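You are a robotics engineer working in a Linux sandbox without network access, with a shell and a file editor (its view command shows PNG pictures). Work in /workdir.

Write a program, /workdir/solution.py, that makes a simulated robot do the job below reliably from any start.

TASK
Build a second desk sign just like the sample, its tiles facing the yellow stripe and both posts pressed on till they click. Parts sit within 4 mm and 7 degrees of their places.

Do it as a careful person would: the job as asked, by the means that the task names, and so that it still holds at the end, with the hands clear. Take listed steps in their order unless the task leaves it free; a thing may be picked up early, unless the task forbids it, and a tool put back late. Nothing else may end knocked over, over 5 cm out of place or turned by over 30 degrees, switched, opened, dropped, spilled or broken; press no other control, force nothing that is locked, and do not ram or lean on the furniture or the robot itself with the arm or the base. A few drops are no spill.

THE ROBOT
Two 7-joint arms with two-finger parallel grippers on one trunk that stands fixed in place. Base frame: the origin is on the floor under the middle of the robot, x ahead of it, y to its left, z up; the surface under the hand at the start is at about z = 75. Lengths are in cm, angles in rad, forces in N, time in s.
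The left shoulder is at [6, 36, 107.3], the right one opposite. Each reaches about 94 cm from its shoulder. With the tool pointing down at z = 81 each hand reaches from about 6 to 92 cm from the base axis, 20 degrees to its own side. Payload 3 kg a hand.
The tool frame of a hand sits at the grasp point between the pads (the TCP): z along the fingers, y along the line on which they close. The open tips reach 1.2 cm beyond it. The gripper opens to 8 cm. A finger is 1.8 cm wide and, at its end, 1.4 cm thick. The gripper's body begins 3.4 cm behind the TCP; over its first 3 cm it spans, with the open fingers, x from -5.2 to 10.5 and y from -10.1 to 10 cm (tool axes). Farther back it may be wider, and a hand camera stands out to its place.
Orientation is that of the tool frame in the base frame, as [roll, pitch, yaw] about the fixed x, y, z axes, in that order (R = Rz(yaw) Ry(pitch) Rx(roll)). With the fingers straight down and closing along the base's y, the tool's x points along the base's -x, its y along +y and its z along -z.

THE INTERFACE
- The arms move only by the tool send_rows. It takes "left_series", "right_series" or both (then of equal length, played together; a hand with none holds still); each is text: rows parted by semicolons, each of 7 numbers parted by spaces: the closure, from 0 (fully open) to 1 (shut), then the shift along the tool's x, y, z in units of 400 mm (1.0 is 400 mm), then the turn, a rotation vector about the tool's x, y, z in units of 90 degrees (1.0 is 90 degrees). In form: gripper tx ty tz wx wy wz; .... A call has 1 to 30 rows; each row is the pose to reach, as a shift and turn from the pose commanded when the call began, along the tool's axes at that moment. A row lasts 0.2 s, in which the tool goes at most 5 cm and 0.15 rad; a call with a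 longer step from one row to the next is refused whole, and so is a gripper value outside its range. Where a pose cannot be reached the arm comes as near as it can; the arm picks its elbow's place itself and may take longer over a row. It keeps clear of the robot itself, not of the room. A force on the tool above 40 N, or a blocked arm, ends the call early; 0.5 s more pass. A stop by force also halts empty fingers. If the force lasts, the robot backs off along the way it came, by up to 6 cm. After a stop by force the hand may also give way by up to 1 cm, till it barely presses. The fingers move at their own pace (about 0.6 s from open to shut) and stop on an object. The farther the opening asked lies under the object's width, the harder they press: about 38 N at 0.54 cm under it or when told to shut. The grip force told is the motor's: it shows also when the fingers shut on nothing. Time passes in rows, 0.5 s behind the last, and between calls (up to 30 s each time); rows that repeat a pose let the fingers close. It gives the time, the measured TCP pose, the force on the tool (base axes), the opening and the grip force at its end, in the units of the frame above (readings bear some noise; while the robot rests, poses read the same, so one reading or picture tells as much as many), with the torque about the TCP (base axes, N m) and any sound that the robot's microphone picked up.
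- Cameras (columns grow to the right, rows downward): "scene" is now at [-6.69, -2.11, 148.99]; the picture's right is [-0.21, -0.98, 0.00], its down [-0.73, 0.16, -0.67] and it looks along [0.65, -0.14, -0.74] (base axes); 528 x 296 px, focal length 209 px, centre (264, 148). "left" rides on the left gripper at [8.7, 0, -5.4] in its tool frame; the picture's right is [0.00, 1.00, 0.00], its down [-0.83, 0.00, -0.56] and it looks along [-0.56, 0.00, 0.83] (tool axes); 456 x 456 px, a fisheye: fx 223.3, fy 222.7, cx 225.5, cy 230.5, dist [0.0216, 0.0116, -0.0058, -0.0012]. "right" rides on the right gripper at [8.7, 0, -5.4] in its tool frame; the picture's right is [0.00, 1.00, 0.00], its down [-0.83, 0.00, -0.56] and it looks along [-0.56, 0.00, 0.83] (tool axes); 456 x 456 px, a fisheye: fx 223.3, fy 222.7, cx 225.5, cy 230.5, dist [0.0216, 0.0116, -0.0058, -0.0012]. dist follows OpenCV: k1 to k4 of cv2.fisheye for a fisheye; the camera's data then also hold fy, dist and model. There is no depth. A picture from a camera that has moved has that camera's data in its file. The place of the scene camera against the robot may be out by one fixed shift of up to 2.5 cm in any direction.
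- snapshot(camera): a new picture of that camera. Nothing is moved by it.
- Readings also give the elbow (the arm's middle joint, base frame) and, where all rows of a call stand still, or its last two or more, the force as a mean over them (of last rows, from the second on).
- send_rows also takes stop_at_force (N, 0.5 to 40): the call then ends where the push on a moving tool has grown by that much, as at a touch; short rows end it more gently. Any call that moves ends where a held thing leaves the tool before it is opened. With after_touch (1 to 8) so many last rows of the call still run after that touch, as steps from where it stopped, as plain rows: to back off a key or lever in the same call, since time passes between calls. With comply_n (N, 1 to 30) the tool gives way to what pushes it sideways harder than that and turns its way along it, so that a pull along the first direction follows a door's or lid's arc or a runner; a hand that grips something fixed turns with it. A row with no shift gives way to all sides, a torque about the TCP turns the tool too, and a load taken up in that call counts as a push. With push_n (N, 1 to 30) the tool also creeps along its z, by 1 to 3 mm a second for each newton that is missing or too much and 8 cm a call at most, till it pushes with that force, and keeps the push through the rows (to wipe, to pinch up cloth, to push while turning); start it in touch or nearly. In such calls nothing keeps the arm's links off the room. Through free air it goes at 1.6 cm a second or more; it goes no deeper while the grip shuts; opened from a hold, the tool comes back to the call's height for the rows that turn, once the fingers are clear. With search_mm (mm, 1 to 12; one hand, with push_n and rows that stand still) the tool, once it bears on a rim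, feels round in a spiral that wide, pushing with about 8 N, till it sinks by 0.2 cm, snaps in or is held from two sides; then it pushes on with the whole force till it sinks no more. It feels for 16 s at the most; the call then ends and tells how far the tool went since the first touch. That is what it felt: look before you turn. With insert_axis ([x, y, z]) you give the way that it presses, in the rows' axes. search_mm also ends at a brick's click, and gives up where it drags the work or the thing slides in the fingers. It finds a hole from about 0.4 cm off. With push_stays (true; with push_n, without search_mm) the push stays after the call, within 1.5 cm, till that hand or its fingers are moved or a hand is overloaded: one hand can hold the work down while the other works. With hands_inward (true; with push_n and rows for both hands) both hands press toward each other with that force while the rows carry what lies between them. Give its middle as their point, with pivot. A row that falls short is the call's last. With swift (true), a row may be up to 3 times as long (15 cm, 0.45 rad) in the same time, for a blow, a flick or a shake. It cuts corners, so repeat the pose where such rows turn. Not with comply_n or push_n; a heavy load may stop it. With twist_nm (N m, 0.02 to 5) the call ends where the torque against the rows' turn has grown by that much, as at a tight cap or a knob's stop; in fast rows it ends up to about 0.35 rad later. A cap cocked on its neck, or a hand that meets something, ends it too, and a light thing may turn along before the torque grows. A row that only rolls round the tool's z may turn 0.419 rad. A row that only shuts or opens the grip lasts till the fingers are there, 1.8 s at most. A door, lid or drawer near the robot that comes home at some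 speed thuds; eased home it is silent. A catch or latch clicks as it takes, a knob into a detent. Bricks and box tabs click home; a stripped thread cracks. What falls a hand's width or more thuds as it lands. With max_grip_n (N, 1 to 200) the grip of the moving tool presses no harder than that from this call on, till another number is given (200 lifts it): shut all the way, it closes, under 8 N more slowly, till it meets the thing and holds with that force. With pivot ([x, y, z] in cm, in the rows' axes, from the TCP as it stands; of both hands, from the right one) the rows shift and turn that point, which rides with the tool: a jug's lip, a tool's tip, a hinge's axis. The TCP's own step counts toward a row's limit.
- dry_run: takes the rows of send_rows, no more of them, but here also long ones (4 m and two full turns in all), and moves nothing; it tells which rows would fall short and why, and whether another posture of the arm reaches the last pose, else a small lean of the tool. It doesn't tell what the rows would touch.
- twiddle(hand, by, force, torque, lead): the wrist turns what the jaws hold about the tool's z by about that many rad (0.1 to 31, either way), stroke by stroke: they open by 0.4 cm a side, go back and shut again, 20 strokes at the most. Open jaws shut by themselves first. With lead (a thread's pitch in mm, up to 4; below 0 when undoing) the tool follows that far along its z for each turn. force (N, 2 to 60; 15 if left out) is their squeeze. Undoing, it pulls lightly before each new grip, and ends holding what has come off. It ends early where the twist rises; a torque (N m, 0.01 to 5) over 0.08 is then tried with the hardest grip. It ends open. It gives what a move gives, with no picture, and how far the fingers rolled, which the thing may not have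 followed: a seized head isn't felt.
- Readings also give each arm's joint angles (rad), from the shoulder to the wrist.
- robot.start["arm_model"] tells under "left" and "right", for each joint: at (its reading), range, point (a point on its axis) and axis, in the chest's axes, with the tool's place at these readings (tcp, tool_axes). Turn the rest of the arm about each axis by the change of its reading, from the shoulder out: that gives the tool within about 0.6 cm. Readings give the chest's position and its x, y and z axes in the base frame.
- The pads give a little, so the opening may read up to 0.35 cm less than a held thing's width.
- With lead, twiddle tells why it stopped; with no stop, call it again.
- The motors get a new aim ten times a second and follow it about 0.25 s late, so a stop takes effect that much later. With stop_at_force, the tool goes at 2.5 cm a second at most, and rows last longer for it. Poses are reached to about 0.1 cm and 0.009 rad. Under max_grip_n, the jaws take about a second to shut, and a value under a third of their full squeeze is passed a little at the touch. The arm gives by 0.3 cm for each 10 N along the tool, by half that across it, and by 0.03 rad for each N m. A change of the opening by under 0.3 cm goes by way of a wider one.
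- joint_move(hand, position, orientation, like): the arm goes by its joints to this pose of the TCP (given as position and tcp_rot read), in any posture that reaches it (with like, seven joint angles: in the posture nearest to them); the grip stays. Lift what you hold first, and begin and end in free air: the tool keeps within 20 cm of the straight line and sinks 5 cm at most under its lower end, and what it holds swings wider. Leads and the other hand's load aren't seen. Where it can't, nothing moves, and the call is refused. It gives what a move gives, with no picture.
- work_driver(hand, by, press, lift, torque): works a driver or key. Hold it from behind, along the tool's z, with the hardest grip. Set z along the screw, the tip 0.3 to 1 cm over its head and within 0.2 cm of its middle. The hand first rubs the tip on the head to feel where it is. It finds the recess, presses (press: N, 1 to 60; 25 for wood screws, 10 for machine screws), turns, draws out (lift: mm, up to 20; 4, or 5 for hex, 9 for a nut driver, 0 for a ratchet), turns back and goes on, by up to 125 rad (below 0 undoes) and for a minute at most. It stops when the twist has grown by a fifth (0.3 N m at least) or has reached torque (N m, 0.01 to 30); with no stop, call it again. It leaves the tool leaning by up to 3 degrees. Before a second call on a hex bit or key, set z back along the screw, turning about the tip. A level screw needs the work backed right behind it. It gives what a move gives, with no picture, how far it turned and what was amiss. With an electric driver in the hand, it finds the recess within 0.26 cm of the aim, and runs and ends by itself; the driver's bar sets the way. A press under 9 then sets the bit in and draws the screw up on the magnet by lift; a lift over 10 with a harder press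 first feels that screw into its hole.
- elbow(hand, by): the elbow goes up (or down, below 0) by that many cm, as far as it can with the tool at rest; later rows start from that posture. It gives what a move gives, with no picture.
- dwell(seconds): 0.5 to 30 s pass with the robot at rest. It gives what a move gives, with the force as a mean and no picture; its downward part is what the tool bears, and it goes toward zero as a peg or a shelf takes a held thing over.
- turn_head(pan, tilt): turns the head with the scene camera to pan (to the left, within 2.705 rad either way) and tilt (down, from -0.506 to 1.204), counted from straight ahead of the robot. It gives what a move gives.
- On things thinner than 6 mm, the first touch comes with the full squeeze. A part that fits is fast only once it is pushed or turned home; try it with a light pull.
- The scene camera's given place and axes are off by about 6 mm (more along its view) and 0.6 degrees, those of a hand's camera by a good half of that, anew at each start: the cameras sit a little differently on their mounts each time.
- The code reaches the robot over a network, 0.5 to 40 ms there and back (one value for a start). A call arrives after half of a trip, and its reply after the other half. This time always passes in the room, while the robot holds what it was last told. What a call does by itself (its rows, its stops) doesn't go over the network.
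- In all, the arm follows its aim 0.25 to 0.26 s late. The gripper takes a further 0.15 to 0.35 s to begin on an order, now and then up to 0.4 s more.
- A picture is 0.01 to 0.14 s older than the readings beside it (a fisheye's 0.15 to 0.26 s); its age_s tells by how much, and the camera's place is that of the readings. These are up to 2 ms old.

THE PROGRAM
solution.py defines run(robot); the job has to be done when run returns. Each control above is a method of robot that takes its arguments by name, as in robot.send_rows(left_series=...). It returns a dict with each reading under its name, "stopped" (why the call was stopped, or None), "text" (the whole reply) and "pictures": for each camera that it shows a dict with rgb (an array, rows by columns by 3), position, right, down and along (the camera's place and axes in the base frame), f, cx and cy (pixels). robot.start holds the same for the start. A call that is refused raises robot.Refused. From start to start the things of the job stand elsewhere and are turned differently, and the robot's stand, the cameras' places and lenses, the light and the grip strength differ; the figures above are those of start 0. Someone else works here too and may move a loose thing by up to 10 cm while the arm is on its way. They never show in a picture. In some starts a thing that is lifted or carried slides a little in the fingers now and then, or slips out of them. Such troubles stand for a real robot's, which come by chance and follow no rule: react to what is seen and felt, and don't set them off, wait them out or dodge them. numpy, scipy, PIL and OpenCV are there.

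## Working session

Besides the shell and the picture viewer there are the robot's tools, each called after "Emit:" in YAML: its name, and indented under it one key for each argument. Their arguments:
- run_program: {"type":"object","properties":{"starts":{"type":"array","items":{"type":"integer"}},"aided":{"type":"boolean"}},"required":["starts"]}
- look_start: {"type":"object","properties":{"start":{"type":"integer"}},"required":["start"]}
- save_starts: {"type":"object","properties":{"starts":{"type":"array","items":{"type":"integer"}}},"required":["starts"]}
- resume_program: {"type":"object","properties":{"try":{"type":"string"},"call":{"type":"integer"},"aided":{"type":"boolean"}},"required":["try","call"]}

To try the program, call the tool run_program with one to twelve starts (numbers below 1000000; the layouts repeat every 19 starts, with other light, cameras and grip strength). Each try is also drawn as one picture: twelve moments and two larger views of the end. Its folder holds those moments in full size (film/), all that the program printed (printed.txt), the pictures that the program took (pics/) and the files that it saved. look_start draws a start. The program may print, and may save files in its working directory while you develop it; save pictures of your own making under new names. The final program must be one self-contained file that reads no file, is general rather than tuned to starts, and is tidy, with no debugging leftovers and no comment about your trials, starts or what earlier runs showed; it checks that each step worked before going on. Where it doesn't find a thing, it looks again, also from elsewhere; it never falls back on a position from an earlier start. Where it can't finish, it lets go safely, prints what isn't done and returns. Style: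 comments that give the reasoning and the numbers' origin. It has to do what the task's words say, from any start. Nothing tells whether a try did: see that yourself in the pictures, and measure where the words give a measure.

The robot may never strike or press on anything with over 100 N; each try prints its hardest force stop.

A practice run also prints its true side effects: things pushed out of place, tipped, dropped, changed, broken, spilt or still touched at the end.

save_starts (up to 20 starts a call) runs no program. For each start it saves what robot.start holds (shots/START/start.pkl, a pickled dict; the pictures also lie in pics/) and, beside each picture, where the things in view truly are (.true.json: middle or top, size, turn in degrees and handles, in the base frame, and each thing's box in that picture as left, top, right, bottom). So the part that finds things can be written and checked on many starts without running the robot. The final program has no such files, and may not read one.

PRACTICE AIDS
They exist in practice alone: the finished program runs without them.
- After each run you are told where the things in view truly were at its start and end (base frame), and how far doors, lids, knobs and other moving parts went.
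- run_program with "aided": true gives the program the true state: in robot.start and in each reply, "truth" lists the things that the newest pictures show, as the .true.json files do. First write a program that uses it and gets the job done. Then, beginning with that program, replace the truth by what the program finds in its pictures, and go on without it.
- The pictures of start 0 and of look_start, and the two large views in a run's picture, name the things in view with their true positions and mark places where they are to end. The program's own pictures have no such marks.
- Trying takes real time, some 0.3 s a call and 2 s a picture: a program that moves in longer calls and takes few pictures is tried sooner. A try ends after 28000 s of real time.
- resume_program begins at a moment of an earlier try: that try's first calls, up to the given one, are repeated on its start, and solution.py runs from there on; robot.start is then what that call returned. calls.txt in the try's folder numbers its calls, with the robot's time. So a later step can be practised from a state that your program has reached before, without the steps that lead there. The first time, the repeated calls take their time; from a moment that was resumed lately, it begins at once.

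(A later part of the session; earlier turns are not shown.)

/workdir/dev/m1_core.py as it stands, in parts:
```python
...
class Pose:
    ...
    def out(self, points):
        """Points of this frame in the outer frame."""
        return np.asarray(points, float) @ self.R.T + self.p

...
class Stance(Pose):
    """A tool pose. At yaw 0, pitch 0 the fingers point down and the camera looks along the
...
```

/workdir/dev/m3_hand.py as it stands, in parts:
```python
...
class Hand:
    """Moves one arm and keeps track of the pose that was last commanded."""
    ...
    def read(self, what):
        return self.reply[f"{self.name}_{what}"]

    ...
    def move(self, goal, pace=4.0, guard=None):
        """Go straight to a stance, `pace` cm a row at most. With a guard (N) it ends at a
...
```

```bash
cd /workdir
cat > dev/events.py <<'E'
import pickle,sys,glob,numpy as np
from scipy.spatial.transform import Rotation as Rot
np.set_printoptions(precision=2,suppress=True)
for d in sys.argv[1:]:
    try: tr=pickle.load(open(d+'/track.pkl','rb'))
    except Exception as e: print(d,'none'); continue
    print(d,open(d+'/out.txt').read().strip()[:200]); last={}; rel0=None; rd=None; pst=''
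    for k,st,r in tr:
        if 'time_s' in r: rd=r
        if r.get('heard'): print('   heard',r['heard'],rd['time_s'],st)
        held=st[5:] if st.startswith('hold ') else None
        if st!=pst: rel0=None
        h='left' if held and 'tile' in held else 'right'
        P=[t for t in r.get('truth',[]) if t['name']==held]
        if P:
            p=np.array(rd[h+'_position']); R=Rot.from_euler('xyz',rd[h+'_tcp_rot']).as_matrix(); t=min(P,key=lambda t:np.linalg.norm(t['centre']-p))
            rel=np.r_[(t['centre']-p)@R,t['tilt']/10]
            if rel0 is not None and np.linalg.norm(rel-rel0)>.25 and (np.linalg.norm(rel0[:3])<4): print('   slide',rd['time_s'],st,rel0,'->',rel,'z',p[2],'op',rd[h+'_opening'],t['centre'])
            if rel0 is None or np.linalg.norm(rel-rel0)>.25: rel0=rel
        for t in r.get('truth',[]):
            n=t['name']; c=np.array(t['centre']); L=last.setdefault(n,[])
            if n==held or pst=='hold '+n: last[n]=[] if n!='sign post' else []; continue
            if len(L)<(2 if n=='sign post' else 1):
                if not L or np.linalg.norm(L[0]['centre']-c)>2: L.append(t)
                continue
            j=np.argmin([np.linalg.norm(o['centre']-c) for o in L])
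            if np.linalg.norm(L[j]['centre']-c)>.4:
                print('   moved',rd['time_s'],st,n,L[j]['centre'],L[j].get('yaw'),'->',t['centre'],t.get('yaw'),t.get('tilt'),'hands',rd['left_position'],rd['right_position']); L[j]=t
        pst=st
E
python3 dev/events.py runs/008*
```

```text
runs/008_start19 
   moved 74.5 to number two tile number eight tile [55.9, 23.5, 79.0] -79.0 -> [55.1, 23.3, 79.0] -76.0 1 hands [58.02, 11.48, 80.42] [38.88, -41.51, 103.82]
   moved 74.5 to number two tile arrow tile [64.2, 25.1, 79.0] -79.0 -> [63.4, 25.2, 79.0] -76.0 2 hands [58.02, 11.48, 80.42] [38.88, -41.51, 103.82]
   moved 74.5 to number two tile number four tile [65.4, 18.6, 79.0] -79.0 -> [64.8, 18.8, 79.0] -76.0 0 hands [58.02, 11.48, 80.42] [38.88, -41.51, 103.82]
   moved 74.5 to number two tile number three tile [57.2, 17.0, 79.0] -79.0 -> [56.7, 16.9, 79.0] -76.0 0 hands [58.02, 11.48, 80.42] [38.88, -41.51, 103.82]
   moved 74.5 to number two tile tile holder [61.3, 17.8, 76.1] -79.0 -> [60.8, 17.9, 76.1] -76.0 0 hands [58.02, 11.48, 80.42] [38.88, -41.51, 103.82]
   moved 74.5 to number two tile number six tile [66.7, 12.1, 79.0] -79.0 -> [66.4, 12.5, 79.0] -75.0 0 hands [58.02, 11.48, 80.42] [38.88, -41.51, 103.82]
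   moved 184.3 to post sign post [68.7, -13.1, 77.7] -90.0 -> [76.7, -13.5, 75.8] 12.0 90 hands [41.99, 42.01, 103.95] [68.13, -14.9, 77.71]
   moved 186.0 to post sign post [76.7, -13.5, 75.8] 12.0 -> [81.7, -12.5, 75.8] 12.0 90 hands [41.99, 42.01, 103.95] [68.13, -14.9, 77.72]
   moved 205.5 to post sign post [51.9, -21.8, 77.7] 152.0 -> [53.4, -23.2, 75.8] 36.0 90 hands [41.99, 42.01, 103.95] [50.59, -22.07, 77.59]
runs/008_start20 the left arm was stopped: stopped in row 4 (left hand): the force on the tool passed its limit at 47 N (the readings are from after the stop); the commanded pose is now the measured one
   moved 72.3 to number two tile number two tile [67.6, 23.0, 79.0] -88.0 -> [68.0, 23.0, 79.0] -88.0 10 hands [66.82, 24.87, 82.85] [39.36, -41.63, 103.82]
```

```bash
cd /workdir; ls dev runs; wc -l dev/m*.py dev/ex6.py
```

```text
dev:
events.py
ex1.py
ex2.py
ex3.py
ex4.py
ex5.py
ex6.py
ex_head.py
ex_lib.py
ls_truth.py
m1_core.py
m2_view.py
m3_hand.py
show.py
t1.py
t2.py
t3.py
t4.py
vis0.py
x003.npy
x003tool.npy

runs:
002_start0
003_start0
004_start0
005_start14
006_start14
007_start14
007_start33
007_start52
008_start19
008_start20
   94 dev/m1_core.py
   51 dev/m2_view.py
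  125 dev/m3_hand.py
   80 dev/ex6.py
  350 total
```

```bash
cd /workdir; cat dev/m1_core.py dev/m2_view.py dev/m3_hand.py
```

```text
import cv2
import numpy as np
from scipy import ndimage
from scipy.optimize import least_squares
from scipy.spatial.transform import Rotation

EX, EY, EZ = np.eye(3)
FLAT = np.array([1.0, 1.0, 0.0])


class Trouble(Exception):
    """A step did not work out; the caller may look again and retry."""


# --------------------------------------------------------------------------
# Rigid frames (cm, rad)
# --------------------------------------------------------------------------

def turn(vector):
    """Rotation matrix of a rotation vector."""
    return cv2.Rodrigues(np.asarray(vector, float))[0]


def turn_of(matrix):
    """Rotation vector of a rotation matrix."""
    return Rotation.from_matrix(matrix).as_rotvec()


def wrap(angle):
    return (angle + np.pi) % (2 * np.pi) - np.pi


def unit(v):
    return v / (np.linalg.norm(v, axis=-1, keepdims=True) + 1e-12)


def heading(yaw):
    return np.array([np.cos(yaw), np.sin(yaw), 0.0])


def bearing(v):
    return np.arctan2(v[1], v[0])


def gap(a, b):
    """Horizontal distance of two points."""
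    return np.hypot(a[0] - b[0], a[1] - b[1])


class Pose:
    """A frame: origin p, axes in the columns of R."""

    def __init__(self, p, R=np.eye(3)):
        self.p, self.R = np.array(p, float), np.array(R, float)

    @staticmethod
    def level(p, yaw):
        return Pose(p, turn(yaw * EZ))

    @property
    def yaw(self):
        return bearing(self.R[:, 0])

    def out(self, points):
        """Points of this frame in the outer frame."""
        return np.asarray(points, float) @ self.R.T + self.p

    def into(self, points):
        return (np.asarray(points, float) - self.p) @ self.R

    def __mul__(self, other):
        return Pose(self.out(other.p), self.R @ other.R)

    def inverse(self):
        return Pose(-self.p @ self.R, self.R.T)

    def nudged(self, six):
        """Shifted and turned along its own axes."""
        return self * Pose(six[:3], turn(six[3:]))


class Stance(Pose):
    """A tool pose. At yaw 0, pitch 0 the fingers point down and the camera looks along the
    base's x; a positive pitch, about the closing line, raises the camera's side."""

    def __init__(self, p, yaw, pitch=0.0):
        super().__init__(p, turn(yaw * EZ) @ np.diag([-1.0, 1.0, -1.0]) @ turn(pitch * EY))
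        self.facing, self.pitch = yaw, pitch

    def moved(self, by):
        return Stance(self.p + by, self.facing, self.pitch)

    def at_height(self, z):
        return self.moved((z - self.p[2]) * EZ)


# --------------------------------------------------------------------------
# Pictures of the hand cameras
# --------------------------------------------------------------------------

DESK = 75.0

# The cameras' nominal mount in the tool frame, from the robot's description.
MOUNT = Pose([8.66, 0.0, -5.37], turn(turn_of([[0, -0.8268, -0.5625], [1, 0, 0], [0, -0.5625, 0.8268]])))


def corners(low, high):
    return np.array([[x, y, z] for x in (low[0], high[0]) for y in (low[1], high[1]) for z in (low[2], high[2])])


def pick_up(image, uv):
    """Bilinear samples of an image at pixel positions of any shape."""
    flat = np.asarray(uv, np.float32).reshape(-1, 2)
    wide = np.resize(flat, ((len(flat) + 999) // 1000, 1000, 2)) if len(flat) else np.zeros((1, 1000, 2), np.float32)
    values = cv2.remap(image, wide, None, cv2.INTER_LINEAR, borderMode=cv2.BORDER_CONSTANT)
    return values.reshape(-1, *image.shape[2:])[:len(flat)].reshape(*np.shape(uv)[:-1], *image.shape[2:])


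class View:
    """A fisheye picture and where it was taken. The camera's place comes from the tool's
    reading, the mount and the hand's calibration, which may improve after the picture."""

    def __init__(self, picture, hand):
        self.hand, self.tool, self.opening = hand, hand.measured(), hand.read("opening")
        self.focal = np.array([picture["f"], picture["fy"]])
        self.centre = np.array([picture["cx"], picture["cy"]])
        self.dist = picture["dist"]
        self.raw = picture["rgb"]
        self.prepare()

    @property
    def camera(self):
        return (self.tool * MOUNT).nudged(self.hand.camera_fix)

    def project(self, points, camera=None):
        q = (camera or self.camera).into(points)
        off = np.hypot(q[..., 0], q[..., 1]) + 1e-9
        angle = np.arctan2(off, q[..., 2])
        # The lens's polynomial holds inside the picture only; beyond it the angle is kept.
        a2, (k1, k2, k3, k4) = np.minimum(angle, 1.3) ** 2, self.dist
        bent = angle * (1 + a2 * (k1 + a2 * (k2 + a2 * (k3 + a2 * k4))))
        return q[..., :2] * (bent / off)[..., None] * self.focal + self.centre

    def prepare(self):
        pass


# --------------------------------------------------------------------------
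# One arm
# --------------------------------------------------------------------------

class Hand:
    """Moves one arm and keeps track of the pose that was last commanded."""

    def __init__(self, robot, name):
        self.robot, self.name = robot, name
        self.side = 1 if name == "left" else -1
        self.model = {k: np.array(v) for k, v in robot.start["arm_model"][name].items()}
        self.chest = np.array(robot.start["chest position"])
        self.shoulder = self.chest + self.model["point"][0]
        self.reply = robot.start
        self.closure = 0.0
        self.sounds = []
        self.camera_fix = np.zeros(6)
        self.aim = self.measured()
        self.stance = Stance(self.aim.p, self.near_yaw(self.aim.p, bearing(-self.aim.R[:, 0])))

    def read(self, what):
        return self.reply[f"{self.name}_{what}"]

    def measured(self):
        return Pose(self.read("position"), Rotation.from_euler("xyz", self.read("tcp_rot")).as_matrix())

    def near_yaw(self, p, yaw):
        """The yaw, by whole turns, that lies nearest the middle of the last joint's range."""
        middle = bearing(p - self.shoulder) - 0.78 * self.side
        return middle + wrap(yaw - middle)

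    def forward(self, q):
        """Tool pose, joint points and joint axes at the joint angles q."""
        frame, points, axes = Pose(self.chest), [], []
        for point, axis, change in zip(self.model["point"], self.model["axis"], q - self.model["at"]):
            points.append(frame.out(point))
            axes.append(frame.R @ axis)
            R = turn(axis * change)
            frame = frame * Pose(point - R @ point, R)
        return frame * Pose(self.model["tcp"], self.model["tool_axes"].T), np.array(points), np.array(axes)

    def slack(self, stance):
        """How freely the arm takes a stance with its elbow up: the least distance of a joint
        from its stop or of the elbow from being straight (rad); below 0 if it can't."""
        azimuth = bearing(stance.p - self.shoulder)
        yaw = self.near_yaw(stance.p, stance.facing)
        q = np.array([-self.side * azimuth, 0.4, 0.0, 1.8, 0.0, 0.95, self.side * (yaw - azimuth)])
        for _ in range(30):
            tool, points, axes = self.forward(q)
            # Lengths count in units of 30 cm, so that they weigh about as much as angles.
            miss = np.r_[(stance.p - tool.p) / 30, turn_of(stance.R @ tool.R.T)]
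            if np.linalg.norm(miss) < 2e-3:
                low, high = self.model["range"].T
                # The elbow is straight at 0.47 rad; the wrist housing is 6.5 cm in radius.
                return min((q - low).min(), (high - q).min(), q[3] - 0.47, (points[5, 2] - DESK - 13) / 10)
            J = np.vstack([np.cross(axes, tool.p - points).T / 30, axes.T])
            J[:, 2] *= 0.2
            step = J.T @ np.linalg.solve(J @ J.T + 1e-3 * np.eye(6), miss)
            step[2] *= 0.2
            q = q + step / max(1.0, np.abs(step).max() / 0.5)
        return -1.0

    def reaches(self, stance, spare=0.15):
        return self.slack(stance) > spare

    def play(self, poses, **options):
        """Send tool poses as rows, in the units of send_rows."""
        rows = []
        for pose in poses:
            step = self.aim.inverse() * pose
            rows.append(" ".join(f"{v:.6f}" for v in [self.closure, *step.p / 40, *turn_of(step.R) / (np.pi / 2)]))
        self.reply = self.robot.send_rows(**{f"{self.name}_series": ";".join(rows)}, **options)
        self.sounds.append(self.reply.get("heard") or "")
        if not self.reply["stopped"]:
            self.aim = poses[-1]
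            return False
        # After a stop the command lies where the tool got to.
        self.aim = self.measured()
        self.stance = Stance(self.aim.p, self.stance.facing, self.stance.pitch)
        return True

    def move(self, goal, pace=4.0, guard=None):
        """Go straight to a stance, `pace` cm a row at most. With a guard (N) it ends at a
        touch and returns True; without one, a stop is trouble."""
        start, yaw = self.stance, self.near_yaw(goal.p, goal.facing)
        shift, spin, tilt = goal.p - self.aim.p, yaw - start.facing, goal.pitch - start.pitch
        rows = max(np.linalg.norm(shift) / pace, np.hypot(spin, tilt) / 0.13)
        # Free moves start and end softly (top speed 1.5 times the mean) and rest for two rows,
        # which brings the tool within 0.5 mm and lets the late picture catch up.
        share = np.linspace(0, 1, max(1, int(np.ceil(rows * (1.0 if guard else 1.5)))) + 1)[1:]
        if not guard:
            share = np.r_[share ** 2 * (3 - 2 * share), 1, 1]
        path = [Stance(self.aim.p + t * shift, start.facing + t * spin, start.pitch + t * tilt) for t in share]
        while path:
            # A call takes 30 rows; less than half a turn keeps its rotation vectors unambiguous.
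            part = [s for s in path[:30] if abs(s.facing - self.stance.facing) < 2.6]
            path = path[len(part):]
            if self.play(part, **({"stop_at_force": guard} if guard else {})):
                done = np.argmin([np.linalg.norm(s.p - self.aim.p) + 10 * np.linalg.norm(s.R - self.aim.R) for s in part])
                self.stance = Stance(self.aim.p, part[done].facing, part[done].pitch)
                if guard:
                    return True
                raise Trouble(f"the {self.name} arm was stopped: {self.reply['stopped']}")
            self.stance = part[-1]
        return False

    def shift(self, by, **options):
        return self.move(self.stance.moved(by), **options)

    def set_opening(self, width, **options):
        """Open or shut the fingers (cm) and return the opening that they came to."""
        self.closure = float(np.clip(1 - width / 8, 0, 1))
        self.play([self.aim], **options)
        return self.read("opening")

    def anchor(self):
        """At rest in free air, take the reading for the command: the next move then makes up
        for what the arm sags or lags."""
        self.aim = self.measured()

    def look(self):
        picture = self.robot.snapshot(camera=self.name)["pictures"][self.name]
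        return View(picture, self)
```

```bash
cd /workdir; cat dev/ex6.py; cat dev/show.py dev/events.py dev/vis0.py
```

```text
import pickle
def run(robot):
    out=open('out.txt','w'); log=[]; truth={}; track=[]
    def P(*a): print(*a,file=out); out.flush()
    np.set_printoptions(precision=2,suppress=True)
    class R2:
        start=robot.start
        def __getattr__(s,k):
            def f(**kw):
                r=getattr(robot,k)(**kw); seen={}
                for t in r.get('truth',[]): seen.setdefault(t['name'],[]).append(t)
                for n,T in seen.items():
                    if n!='sign post' or len(T)==2 or n not in truth: truth[n]=T
                    else:
                        old=truth[n]; j=np.argmin([gap(o['centre'],T[0]['centre']) for o in old]); truth[n]=[T[0]]+[o for i,o in enumerate(old) if i!=j or (len(old)==1 and gap(o['centre'],T[0]['centre'])>3)]
                track.append((k,state[0],{a:b for a,b in r.items() if a not in('pictures','text')}))
                return r
            return f
    state=['']; rb=R2(); H={n:Hand(rb,n) for n in('left','right')}; L,Rr=H['left'],H['right']
    def look(h,tag):
        v=h.look(); log.append(dict(tag=tag,hand=h.name,raw=v.raw,tool=(v.tool.p,v.tool.R),opening=v.opening,truth=pickle.loads(pickle.dumps(truth))))
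    def park(h): h.move(h.stance.at_height(max(h.stance.p[2],95))); h.move(Stance([42,42*h.side,104],0))
    def at(h,p,yaw,pitch=0):
        for k in range(12):
            s=Stance(p+unit((h.shoulder-p)*FLAT)*2*k,yaw,pitch)
            if h.reaches(s): return s
    def T(n,i=0): t=truth[n][i]; return np.array(t['centre']),np.radians(t['yaw']),t['tilt']
    def rel(h,yaw,p):
        return min((yaw,yaw+np.pi),key=lambda y:abs(h.near_yaw(p,y)-h.near_yaw(p,bearing(p-h.shoulder)-.3*h.side)))
    try:
        park(L); park(Rr); state[0]='survey'
        for h in (Rr,L):
            for x,y,yaw in ((56,30,0),(74,28,.5),(74,6,-.3),(56,5,-.9)):
                h.move(Stance([x,y*h.side,103],yaw*h.side*1.0,0.25)); look(h,'survey')
            park(h)
        c,a,_=T('sign foot'); state[0]='cal'
        for h in (L,Rr):
            az=bearing(c-h.shoulder)
            for yaw,pitch,fw in ((1.3,0,3),(0,-.35,-3),(-1.3,0,3),(-2.7,.2,4)):
                y=az+yaw*h.side; s=at(h,c*FLAT+fw*heading(y)+89*EZ,y,pitch)
                if s: h.move(s); look(h,'cal')
            if h is L:
                state[0]='holder'; c2,a2,_=T('tile holder'); n=heading(a2+np.pi/2)
                for fw in (-7,1):
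                    h.move(at(h,c2*FLAT+fw*n+89*EZ,a2+np.pi/2)); look(h,'holder')
                for name in ('number two tile','number four tile','number eight tile','arrow tile'):
                    state[0]='to '+name; p,a2,tilt=T(name); s=Stance(p*FLAT+88*EZ,a2)
                    if not h.reaches(s): continue
                    h.closure=.6; h.move(s); look(h,'over '+name); p,a2,tilt=T(name); s=Stance(p*FLAT+84*EZ,a2); h.move(s); look(h,'near '+name)
                    if gap(T(name)[0],p)>.3 or tilt>5: continue
                    h.move(s.at_height(80.4)); look(h,'at '+name); h.set_opening(0); look(h,'grip '+name); state[0]='hold '+name
                    h.move(s.at_height(88)); look(h,'held '+name); h.move(Stance([60,0,88],a2+.7)); look(h,'held '+name); h.move(s.at_height(88)); 
                    if h.read('opening')>.4: h.move(s.at_height(83)); h.move(s.at_height(80.3),pace=.3,guard=3)
                    state[0]='free'; h.set_opening(2.5); h.move(s.at_height(89))
                h.closure=0; park(h)
        h=Rr; state[0]='sample'; c,a,_=T('sample sign'); n=heading(a+np.pi/2)
        s=at(h,c*FLAT-[14,0,0]+91*EZ,bearing(n+EX),-.15); h.move(s); look(h,'sample')
        for i,t in enumerate(list(truth['sign post'])):
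            state[0]='to post'; p=np.array(t['centre']); y=bearing(p-h.shoulder); h.closure=.4
            s=at(h,p*FLAT+89*EZ,y+1.0); h.move(s); look(h,'post'); s=at(h,p*FLAT+86*EZ,y); h.move(s); look(h,'post')
            now=min(truth['sign post'],key=lambda q:gap(q['centre'],p))
            if gap(s.p,now['centre'])>.3 or now['tilt']>5 or gap(p,T('sample sign')[0])<22: continue
            z=p[2]-.1; h.move(s.at_height(z)); look(h,'at post'); h.set_opening(0); look(h,'grip post'); state[0]='hold sign post'
            h.move(s.at_height(88)); look(h,'held post'); h.move(Stance([60,-5,88],y+.7)); look(h,'held post'); h.move(s.at_height(88))
            if h.read('opening')>.4: h.move(s.at_height(z+1)); h.move(s.at_height(z-.1),pace=.2,guard=3)
            state[0]='free'; h.set_opening(4); h.move(s.at_height(89))
        state[0]='to rail'; c,a,tilt=T('top rail'); h.closure=0; y=rel(h,a,c)
        for dy,fw in ((-np.pi/2,0),(np.pi/2,0),(0,3)):
            s=at(h,c*FLAT+fw*heading(y+dy)+89*EZ,y+dy)
            if s: h.move(s); look(h,'rail')
        c,a,tilt=T('top rail'); y=rel(h,a,c); s=Stance(c*FLAT+88*EZ,y)
        if h.reaches(s) and gap(c,T('sample sign')[0])>18:
            h.closure=.55; h.move(s); z=c[2]+.7; h.move(s.at_height(z+4))
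            if not h.move(s.at_height(z),pace=.4,guard=4):
                h.set_opening(0); look(h,'grip rail'); state[0]='hold top rail'; h.move(s.at_height(88)); look(h,'held rail'); h.move(Stance([60,-5,88],y+.5)); look(h,'held rail'); h.move(s.at_height(88))
                if h.read('opening')>.4: h.move(s.at_height(z+2)); h.move(s.at_height(z),pace=.2,guard=3)
                state[0]='free'; h.set_opening(4)
            h.move(s.at_height(92)); look(h,'end')
    except Trouble as e: P(e)
    pickle.dump(log,open('log.pkl','wb')); pickle.dump(track,open('track.pkl','wb'))
import pickle,sys,numpy as np,cv2
def sheet(ims,cols,path,labels=None):
    h=max(i.shape[0] for i in ims); w=max(i.shape[1] for i in ims)
    rows=(len(ims)+cols-1)//cols
    W=np.zeros((rows*h,cols*w,3),np.uint8)
    for k,i in enumerate(ims):
        i=np.ascontiguousarray(i if i.ndim==3 else np.dstack([i]*3)).astype(np.uint8)
        if labels: cv2.putText(i,str(labels[k]),(3,14),0,0.5,(255,255,0),1)
        W[(k//cols)*h:(k//cols)*h+i.shape[0],(k%cols)*w:(k%cols)*w+i.shape[1]]=i
    cv2.imwrite(path,W[...,::-1])
def up(rgb,s=2,crop=(0,456,60,456),gain=1.3):
    im=rgb[::-1,::-1][crop[2]:crop[3],crop[0]:crop[1]]
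    im=np.clip(im.astype(float)*gain,0,255).astype(np.uint8)
    return cv2.resize(im,None,fx=s,fy=s,interpolation=cv2.INTER_CUBIC)
import pickle,sys,glob,numpy as np
from scipy.spatial.transform import Rotation as Rot
np.set_printoptions(precision=2,suppress=True)
for d in sys.argv[1:]:
    try: tr=pickle.load(open(d+'/track.pkl','rb'))
    except Exception as e: print(d,'none'); continue
    print(d,open(d+'/out.txt').read().strip()[:200]); last={}; rel0=None; rd=None; pst=''
    for k,st,r in tr:
        if 'time_s' in r: rd=r
        if r.get('heard'): print('   heard',r['heard'],rd['time_s'],st)
        held=st[5:] if st.startswith('hold ') else None
        if st!=pst: rel0=None
        h='left' if held and 'tile' in held else 'right'
        P=[t for t in r.get('truth',[]) if t['name']==held]
        if P:
            p=np.array(rd[h+'_position']); R=Rot.from_euler('xyz',rd[h+'_tcp_rot']).as_matrix(); t=min(P,key=lambda t:np.linalg.norm(t['centre']-p))
            rel=np.r_[(t['centre']-p)@R,t['tilt']/10]
            if rel0 is not None and np.linalg.norm(rel-rel0)>.25 and (np.linalg.norm(rel0[:3])<4): print('   slide',rd['time_s'],st,rel0,'->',rel,'z',p[2],'op',rd[h+'_opening'],t['centre'])
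            if rel0 is None or np.linalg.norm(rel-rel0)>.25: rel0=rel
        for t in r.get('truth',[]):
            n=t['name']; c=np.array(t['centre']); L=last.setdefault(n,[])
            if n==held or pst=='hold '+n: last[n]=[] if n!='sign post' else []; continue
            if len(L)<(2 if n=='sign post' else 1):
                if not L or np.linalg.norm(L[0]['centre']-c)>2: L.append(t)
                continue
            j=np.argmin([np.linalg.norm(o['centre']-c) for o in L])
            if np.linalg.norm(L[j]['centre']-c)>.4:
                print('   moved',rd['time_s'],st,n,L[j]['centre'],L[j].get('yaw'),'->',t['centre'],t.get('yaw'),t.get('tilt'),'hands',rd['left_position'],rd['right_position']); L[j]=t
        pst=st
import numpy as np, cv2
from scipy.spatial.transform import Rotation as Rot
from scipy.optimize import least_squares
from scipy import ndimage as ndi
def rotz(a): return Rot.from_euler('z',a).as_matrix()
class View:
    def __init__(s,pic,hand,fix=None):
        s.pic=pic; s.hand=hand; s.rgb=pic['rgb'].astype(np.float32)
        s.p0=np.array(pic['position'],float); s.R0=Rot.from_matrix(np.array([pic['right'],pic['down'],pic['along']]).T).as_matrix()
        s.set(np.zeros(6) if fix is None else fix)
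    def set(s,fix):
        s.p=s.p0+s.R0@fix[:3]; s.R=s.R0@Rot.from_rotvec(fix[3:6]).as_matrix()
    def project(s,P):
        q=(np.asarray(P)-s.p)@s.R; r=np.hypot(q[...,0],q[...,1])+1e-9; t=np.arctan2(r,q[...,2]); k=s.pic['dist']; t2=t*t
        td=t*(1+t2*(k[0]+t2*(k[1]+t2*(k[2]+t2*k[3]))))
        td=np.where(t>1.3,t*3,td)
        return np.stack([s.pic['f']*td*q[...,0]/r+s.pic['cx'],s.pic['fy']*td*q[...,1]/r+s.pic['cy']],-1)
    def ortho(s,o,ex,ey,nx,ny,res,img=None):
        P=np.array(o)+(np.arange(nx)-(nx-1)/2)[None,:,None]*res*np.array(ex)+(np.arange(ny)-(ny-1)/2)[:,None,None]*res*np.array(ey)
        uv=s.project(P).astype(np.float32)
        return cv2.remap(s.rgb if img is None else img,uv[...,0],uv[...,1],cv2.INTER_CUBIC)
def samp(img,uv):
    return ndi.map_coordinates(img,[uv[...,1],uv[...,0]],order=1,mode='nearest')
def free(uv):
    u,v=uv[...,0],uv[...,1]
    ok=(u>4)&(u<451)&(v>4)&(v<350)&(np.hypot(u-225.5,v-230.5)<250)
    return ok&~((v>282)&(((u>50)&(u<160))|((u>290)&(u<400))))

NOM=Rot.from_matrix(np.array([[0,1,0],[-0.8268,0,-0.5625],[-0.5625,0,0.8268]]).T).as_matrix()
def mk(l,x):
    v=View(l['pic'],l['hand']); p,R=l['pose']; v.p0=p+R@([8.72,0,-5.33] if l['hand']=='left' else [8.61,0,-5.4]); v.R0=R@NOM
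    v.set(x[:6] if l['hand']=='left' else x[6:12]); v.tag=l['tag']; return v
def grid(im,res,x0,y0,step=1.0,flipy=True):
    im=np.clip(im,0,255).astype(np.uint8).copy(); ny,nx=im.shape[:2]
    for k in range(-40,120):
        c=int(round((k*step-x0)/res+(nx-1)/2))
        if 0<=c<nx: cv2.line(im,(c,ny-8),(c,ny),(255,0,0),1); cv2.putText(im,'%g'%(k*step),(c-6,ny-10),0,.35,(255,0,0),1); im[::6,c]=(255,0,0)
        r=int(round(-(k*step-y0)/res+(ny-1)/2))
        if 0<=r<ny: cv2.line(im,(0,r),(8,r),(255,0,0),1); cv2.putText(im,'%g'%(k*step),(10,r+4),0,.35,(255,0,0),1); im[r,::6]=(255,0,0)
    return im
```

```bash
cd /workdir; cat > /tmp/a.py <<'E'
import pickle,numpy as np
np.set_printoptions(precision=3,suppress=True,linewidth=200)
tr=pickle.load(open('runs/008_start19/track.pkl','rb'))
n=0
for k,st,r in tr:
    if 'time_s' in r:
        print(k,st,r['time_s'],r['left_position'],r['left_tcp_rot'],r['right_position'],r['right_tcp_rot'],r['stopped'],[x for x in r if 'short' in x]); n+=1
        if n>36: break
print(tr[0][2].keys())
E
python3 /tmp/a.py; head -c 2500 runs/008_start19/calls.txt
```

```text
send_rows  1.1 [57.04, 23.8, 105.57] [3.142, 0.0, 3.142] [55.43, -33.04, 105.83] [-3.141, 0.0, 3.142] None []
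send_rows  3.9 [41.91, 41.9, 104.01] [3.142, 0.0, 3.142] [55.43, -33.04, 105.83] [-3.141, 0.0, 3.142] None []
send_rows  5.0 [41.92, 41.89, 104.01] [3.142, 0.0, 3.142] [55.43, -33.05, 105.83] [-3.141, 0.0, 3.142] None []
send_rows  7.3 [41.92, 41.89, 104.01] [3.142, 0.0, 3.142] [42.06, -42.07, 104.05] [-3.141, 0.0, 3.142] None []
send_rows survey 9.6 [41.91, 41.91, 104.01] [3.142, 0.0, 3.142] [55.89, -29.93, 103.11] [-3.141, -0.25, 3.138] None []
send_rows survey 11.9 [41.92, 41.9, 104.01] [3.142, 0.0, 3.142] [73.87, -28.03, 103.12] [3.138, -0.249, 2.642] None []
send_rows survey 14.4 [41.9, 41.92, 104.01] [3.142, 0.0, 3.142] [73.8, -8.33, 102.98] [3.141, -0.244, -2.925] None []
send_rows survey 16.7 [41.91, 41.9, 104.01] [3.142, 0.0, 3.142] [55.93, -5.93, 102.77] [-3.138, -0.246, -2.326] None []
send_rows survey 17.9 [41.91, 41.9, 104.01] [3.142, 0.0, 3.142] [55.93, -5.93, 102.76] [-3.138, -0.246, -2.326] None []
send_rows survey 21.8 [41.9, 41.9, 104.01] [3.142, 0.0, 3.142] [38.87, -41.52, 103.83] [3.136, 0.003, 3.054] None []
send_rows survey 24.1 [56.02, 29.92, 102.89] [3.141, -0.248, 3.138] [38.88, -41.53, 103.82] [3.136, 0.003, 3.054] None []
send_rows survey 26.4 [74.02, 27.88, 102.98] [3.136, -0.248, -2.646] [38.88, -41.52, 103.82] [3.136, 0.003, 3.056] None []
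send_rows survey 28.8 [73.77, 8.32, 102.92] [-3.138, -0.249, 2.925] [38.87, -41.53, 103.82] [3.136, 0.003, 3.056] None []
send_rows survey 31.1 [56.09, 5.81, 102.81] [3.142, -0.25, 2.326] [38.87, -41.51, 103.82] [3.136, 0.003, 3.056] None []
send_rows survey 32.2 [56.1, 5.81, 102.81] [3.142, -0.25, 2.326] [38.88, -41.51, 103.82] [3.136, 0.003, 3.056] None []
send_rows survey 36.1 [38.95, 41.44, 103.84] [3.138, 0.002, -3.059] [38.88, -41.51, 103.82] [3.136, 0.003, 3.056] None []
send_rows cal 41.8 [63.98, -12.97, 89.01] [-3.14, 0.0, -2.529] [38.87, -41.52, 103.83] [3.136, 0.003, 3.056] None []
send_rows cal 46.0 [59.12, -12.71, 88.9] [3.14, 0.349, 2.456] [38.88, -41.52, 103.82] [3.136, 0.003, 3.056] None []
send_rows cal 50.1 [60.34, -17.33, 88.96] [-3.14, -0.003, 1.161] [38.88, -41.51, 103.82] [3.136, 0.003, 3.056] None []
send_rows cal 54.4 [57.64, -13.62, 88.9] [-3.138, -0.197, -0.243] [38.88, -41.51, 103.82] [3.136, 0.003, 3.056] None []
send_rows holder 60.3 [54.85, 7.55, 88.96] [-3.138, -0.062, 2.274] [38.88, -41.52, 103.82] [3.136, 0.003, 3.056] None []
send_rows holder 64.5 [53.61, 17.05, 88.9] [3.138, 0.002, -2.869] [38.88, -41.52, 103.82] [3.136, 0.003, 3.056] None []
send_rows holder 66.0 [61.3, 19.35, 88.84] [3.138, 0.002, -2.868] [38.88, -41.52, 103.82] [3.136, 0.003, 3.056] None []
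send_rows to number two tile 70.7 [57.96, 11.53, 87.88] [3.14, -0.001, 1.845] [38.88, -41.52, 103.82] [3.136, 0.003, 3.056] None []
send_rows to number two tile 72.0 [57.99, 11.57, 84.0] [3.14, -0.001, 1.845] [38.88, -41.52, 103.82] [3.136, 0.003, 3.056] None []
send_rows to number two tile 73.3 [57.98, 11.47, 80.4] [3.14, -0.001, 1.845] [38.88, -41.52, 103.82] [3.136, 0.003, 3.056] None []
send_rows to number two tile 74.5 [58.02, 11.48, 80.42] [3.14, -0.001, 1.845] [38.88, -41.51, 103.82] [3.136, 0.003, 3.056] None []
send_rows hold number two tile 76.0 [57.89, 11.53, 87.96] [3.14, -0.001, 1.845] [38.87, -41.51, 103.82] [3.136, 0.003, 3.056] None []
send_rows hold number two tile 78.7 [60.44, 1.14, 87.91] [-3.141, -0.002, 2.548] [38.88, -41.51, 103.83] [3.136, 0.003, 3.056] None []
send_rows hold number two tile 81.4 [58.08, 11.49, 87.82] [-3.14, -0.004, 1.846] [38.88, -41.51, 103.82] [3.136, 0.003, 3.056] None []
send_rows hold number two tile 82.8 [58.11, 11.54, 82.89] [-3.141, 0.0, 1.848] [38.88, -41.52, 103.82] [3.136, 0.003, 3.056] None []
send_rows hold number two tile 84.9 [58.0, 11.48, 81.19] [-3.141, 0.0, 1.848] [38.88, -41.51, 103.83] [3.136, 0.003, 3.056] stopped in row 8 (left hand): the force on the tool changed by as much as was asked; the commanded pose now lies on the row's line, as far along as the tool got []
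send_rows free 86.0 [58.01, 11.49, 81.19] [-3.141, 0.0, 1.848] [38.88, -41.51, 103.82] [3.136, 0.003, 3.056] None []
send_rows free 87.6 [58.31, 10.63, 88.9] [3.142, 0.0, 1.763] [38.87, -41.51, 103.82] [3.136, 0.003, 3.056] None []
send_rows to number four tile 89.3 [64.86, 18.75, 87.95] [-3.14, -0.001, 1.813] [38.89, -41.5, 103.82] [3.136, 0.003, 3.056] None []
send_rows to number four tile 90.6 [64.89, 18.71, 84.06] [-3.14, 0.0, 1.813] [38.88, -41.51, 103.82] [3.136, 0.003, 3.056] None []
send_rows to number four tile 91.9 [64.74, 18.7, 80.37] [-3.14, -0.001, 1.813] [38.88, -41.51, 103.82] [3.136, 0.003, 3.056] None []
dict_keys(['stopped', 'time_s', 'left_position', 'left_tcp_rot', 'left_contact_force', 'left_mean force', 'left_ft_torque', 'left_opening', 'left_finger_force', 'left_joint angles', 'left_elbow', 'right_position', 'right_tcp_rot', 'right_contact_force', 'right_mean force', 'right_ft_torque', 'right_opening', 'right_finger_force', 'right_joint angles', 'right_elbow', "left joints allow a turn about the tool's z of", 'chest position', 'chest axes', 'truth'])
1 1.1 s send_rows
2 3.9 s send_rows
3 5.0 s send_rows
4 7.3 s send_rows
5 9.6 s send_rows
6 9.6 s snapshot
7 11.9 s send_rows
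8 11.9 s snapshot
9 14.4 s send_rows
10 14.4 s snapshot
11 16.7 s send_rows
12 16.7 s snapshot
13 17.9 s send_rows
14 21.8 s send_rows
15 24.1 s send_rows
16 24.1 s snapshot
17 26.4 s send_rows
18 26.4 s snapshot
19 28.8 s send_rows
20 28.8 s snapshot
21 31.1 s send_rows
22 31.1 s snapshot
23 32.2 s send_rows
24 36.1 s send_rows
25 41.8 s send_rows
26 41.8 s snapshot
27 46.0 s send_rows
28 46.0 s snapshot
29 50.1 s send_rows
30 50.1 s snapshot
31 54.4 s send_rows
32 54.4 s snapshot
33 60.3 s send_rows
34 64.5 s send_rows
35 64.5 s snapshot
36 66.0 s send_rows
37 66.0 s snapshot
38 70.7 s send_rows
39 70.7 s snapshot
40 72.0 s send_rows
41 72.0 s snapshot
42 73.3 s send_rows
43 73.3 s snapshot
44 74.5 s send_rows
45 74.5 s snapshot
46 76.0 s send_rows
47 76.0 s snapshot
48 78.7 s send_rows
49 78.7 s snapshot
50 81.4 s send_rows
51 82.8 s send_rows
52 84.9 s send_rows
53 86.0 s send_rows
54 87.6 s send_rows
55 89.3 s send_rows
56 89.3 s snapshot
57 90.6 s send_rows
58 90.6 s snapshot
59 91.9 s send_rows
60 91.9 s snapshot
61 93.0 s send_rows
62 93.0 s snapshot
63 94.6 s send_rows
64 94.6 s snapshot
65 97.3 s send_rows
66 97.3 s snapshot
67 100.0 s send_rows
68 101.3 s send_rows
69 103.9 s send_rows
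70 105.4 s send_rows
71 107.1 s send_rows
72 109.0 s send_rows
73 109.0 s snapshot
74 110.3 s send_rows
75 110.3 s snapshot
76 111.7 s send_rows
77 111.7 s snapshot
78 112.8 s send_rows
79 112.8 s snapshot
80 114.3 s send_rows
81 114.3 s snapshot
82 117.0 s send_rows
83 117.0 s snapshot
84 119.8 s send_rows
85 121.1 s send_rows
86 123.9 s send_rows
87 124.8 s send_rows
88 126.5 s send_rows
89 128.2 s send_rows
90 128.2 s snapshot
91 129.6 s send_rows
92 129.6 s snapshot
93 130.9 s send_rows
94 130.9 s snapshot
95 132.0 s send_rows
96 132.0 s snapshot
97 133.5 s send_rows
98 133.5 s snapshot
99 136.5 s send_rows
100 136.5 s snapshot
101 139.4 s send_rows
102 140.7 s send_rows
103 142.9 s send_rows
104 144.0 s send_rows
105 145.5 s send_rows
106 147.0 s send_rows
107 151.1 s send_rows
108 154.7 s send_rows
109 154.7 s snapshot
110 158.8 s send_rows
111 158.8 s snapshot
112 162.9 s send_rows
113 162.9 s snapshot
114 167.2 s send_rows
115 167.3 s snapshot
116 173.2 s send_rows
117 175.5 s send_rows
118 175.5 s snapshot
119 179.2 s send_rows
120 179.2 s snapshot
121 182.6 s send_rows
122 182.6 s snapshot
123 184.3 s send_rows
124 184.3 s snapsho
```

```bash
cd /workdir; cat > dev/ex7.py <<'E'
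def run(robot):
    out=open('out.txt','w')
    def P(*a): print(*a,file=out); out.flush()
    h=Hand(robot,'right')
    h.move(Stance([42,-42,104],0))
    class R2:
        def __getattr__(s,k):
            def f(**kw):
                if k=='send_rows': P('DRY',robot.dry_run(**{a:b for a,b in kw.items() if 'series' in a})['text'][:600]); P(kw)
                return getattr(robot,k)(**kw)
            return f
    h.robot=R2()
    for x,y,yaw in ((56,30,0),(74,28,.5),(74,6,-.3),(56,5,-.9)):
        h.move(Stance([x,y*h.side,103],yaw*h.side*1.0,0.25)); P(h.reply['text']); P(h.reply.keys()); P()
E
cat dev/m1_core.py dev/m2_view.py dev/m3_hand.py dev/ex7.py > solution.py
```

```text
(no output)
```

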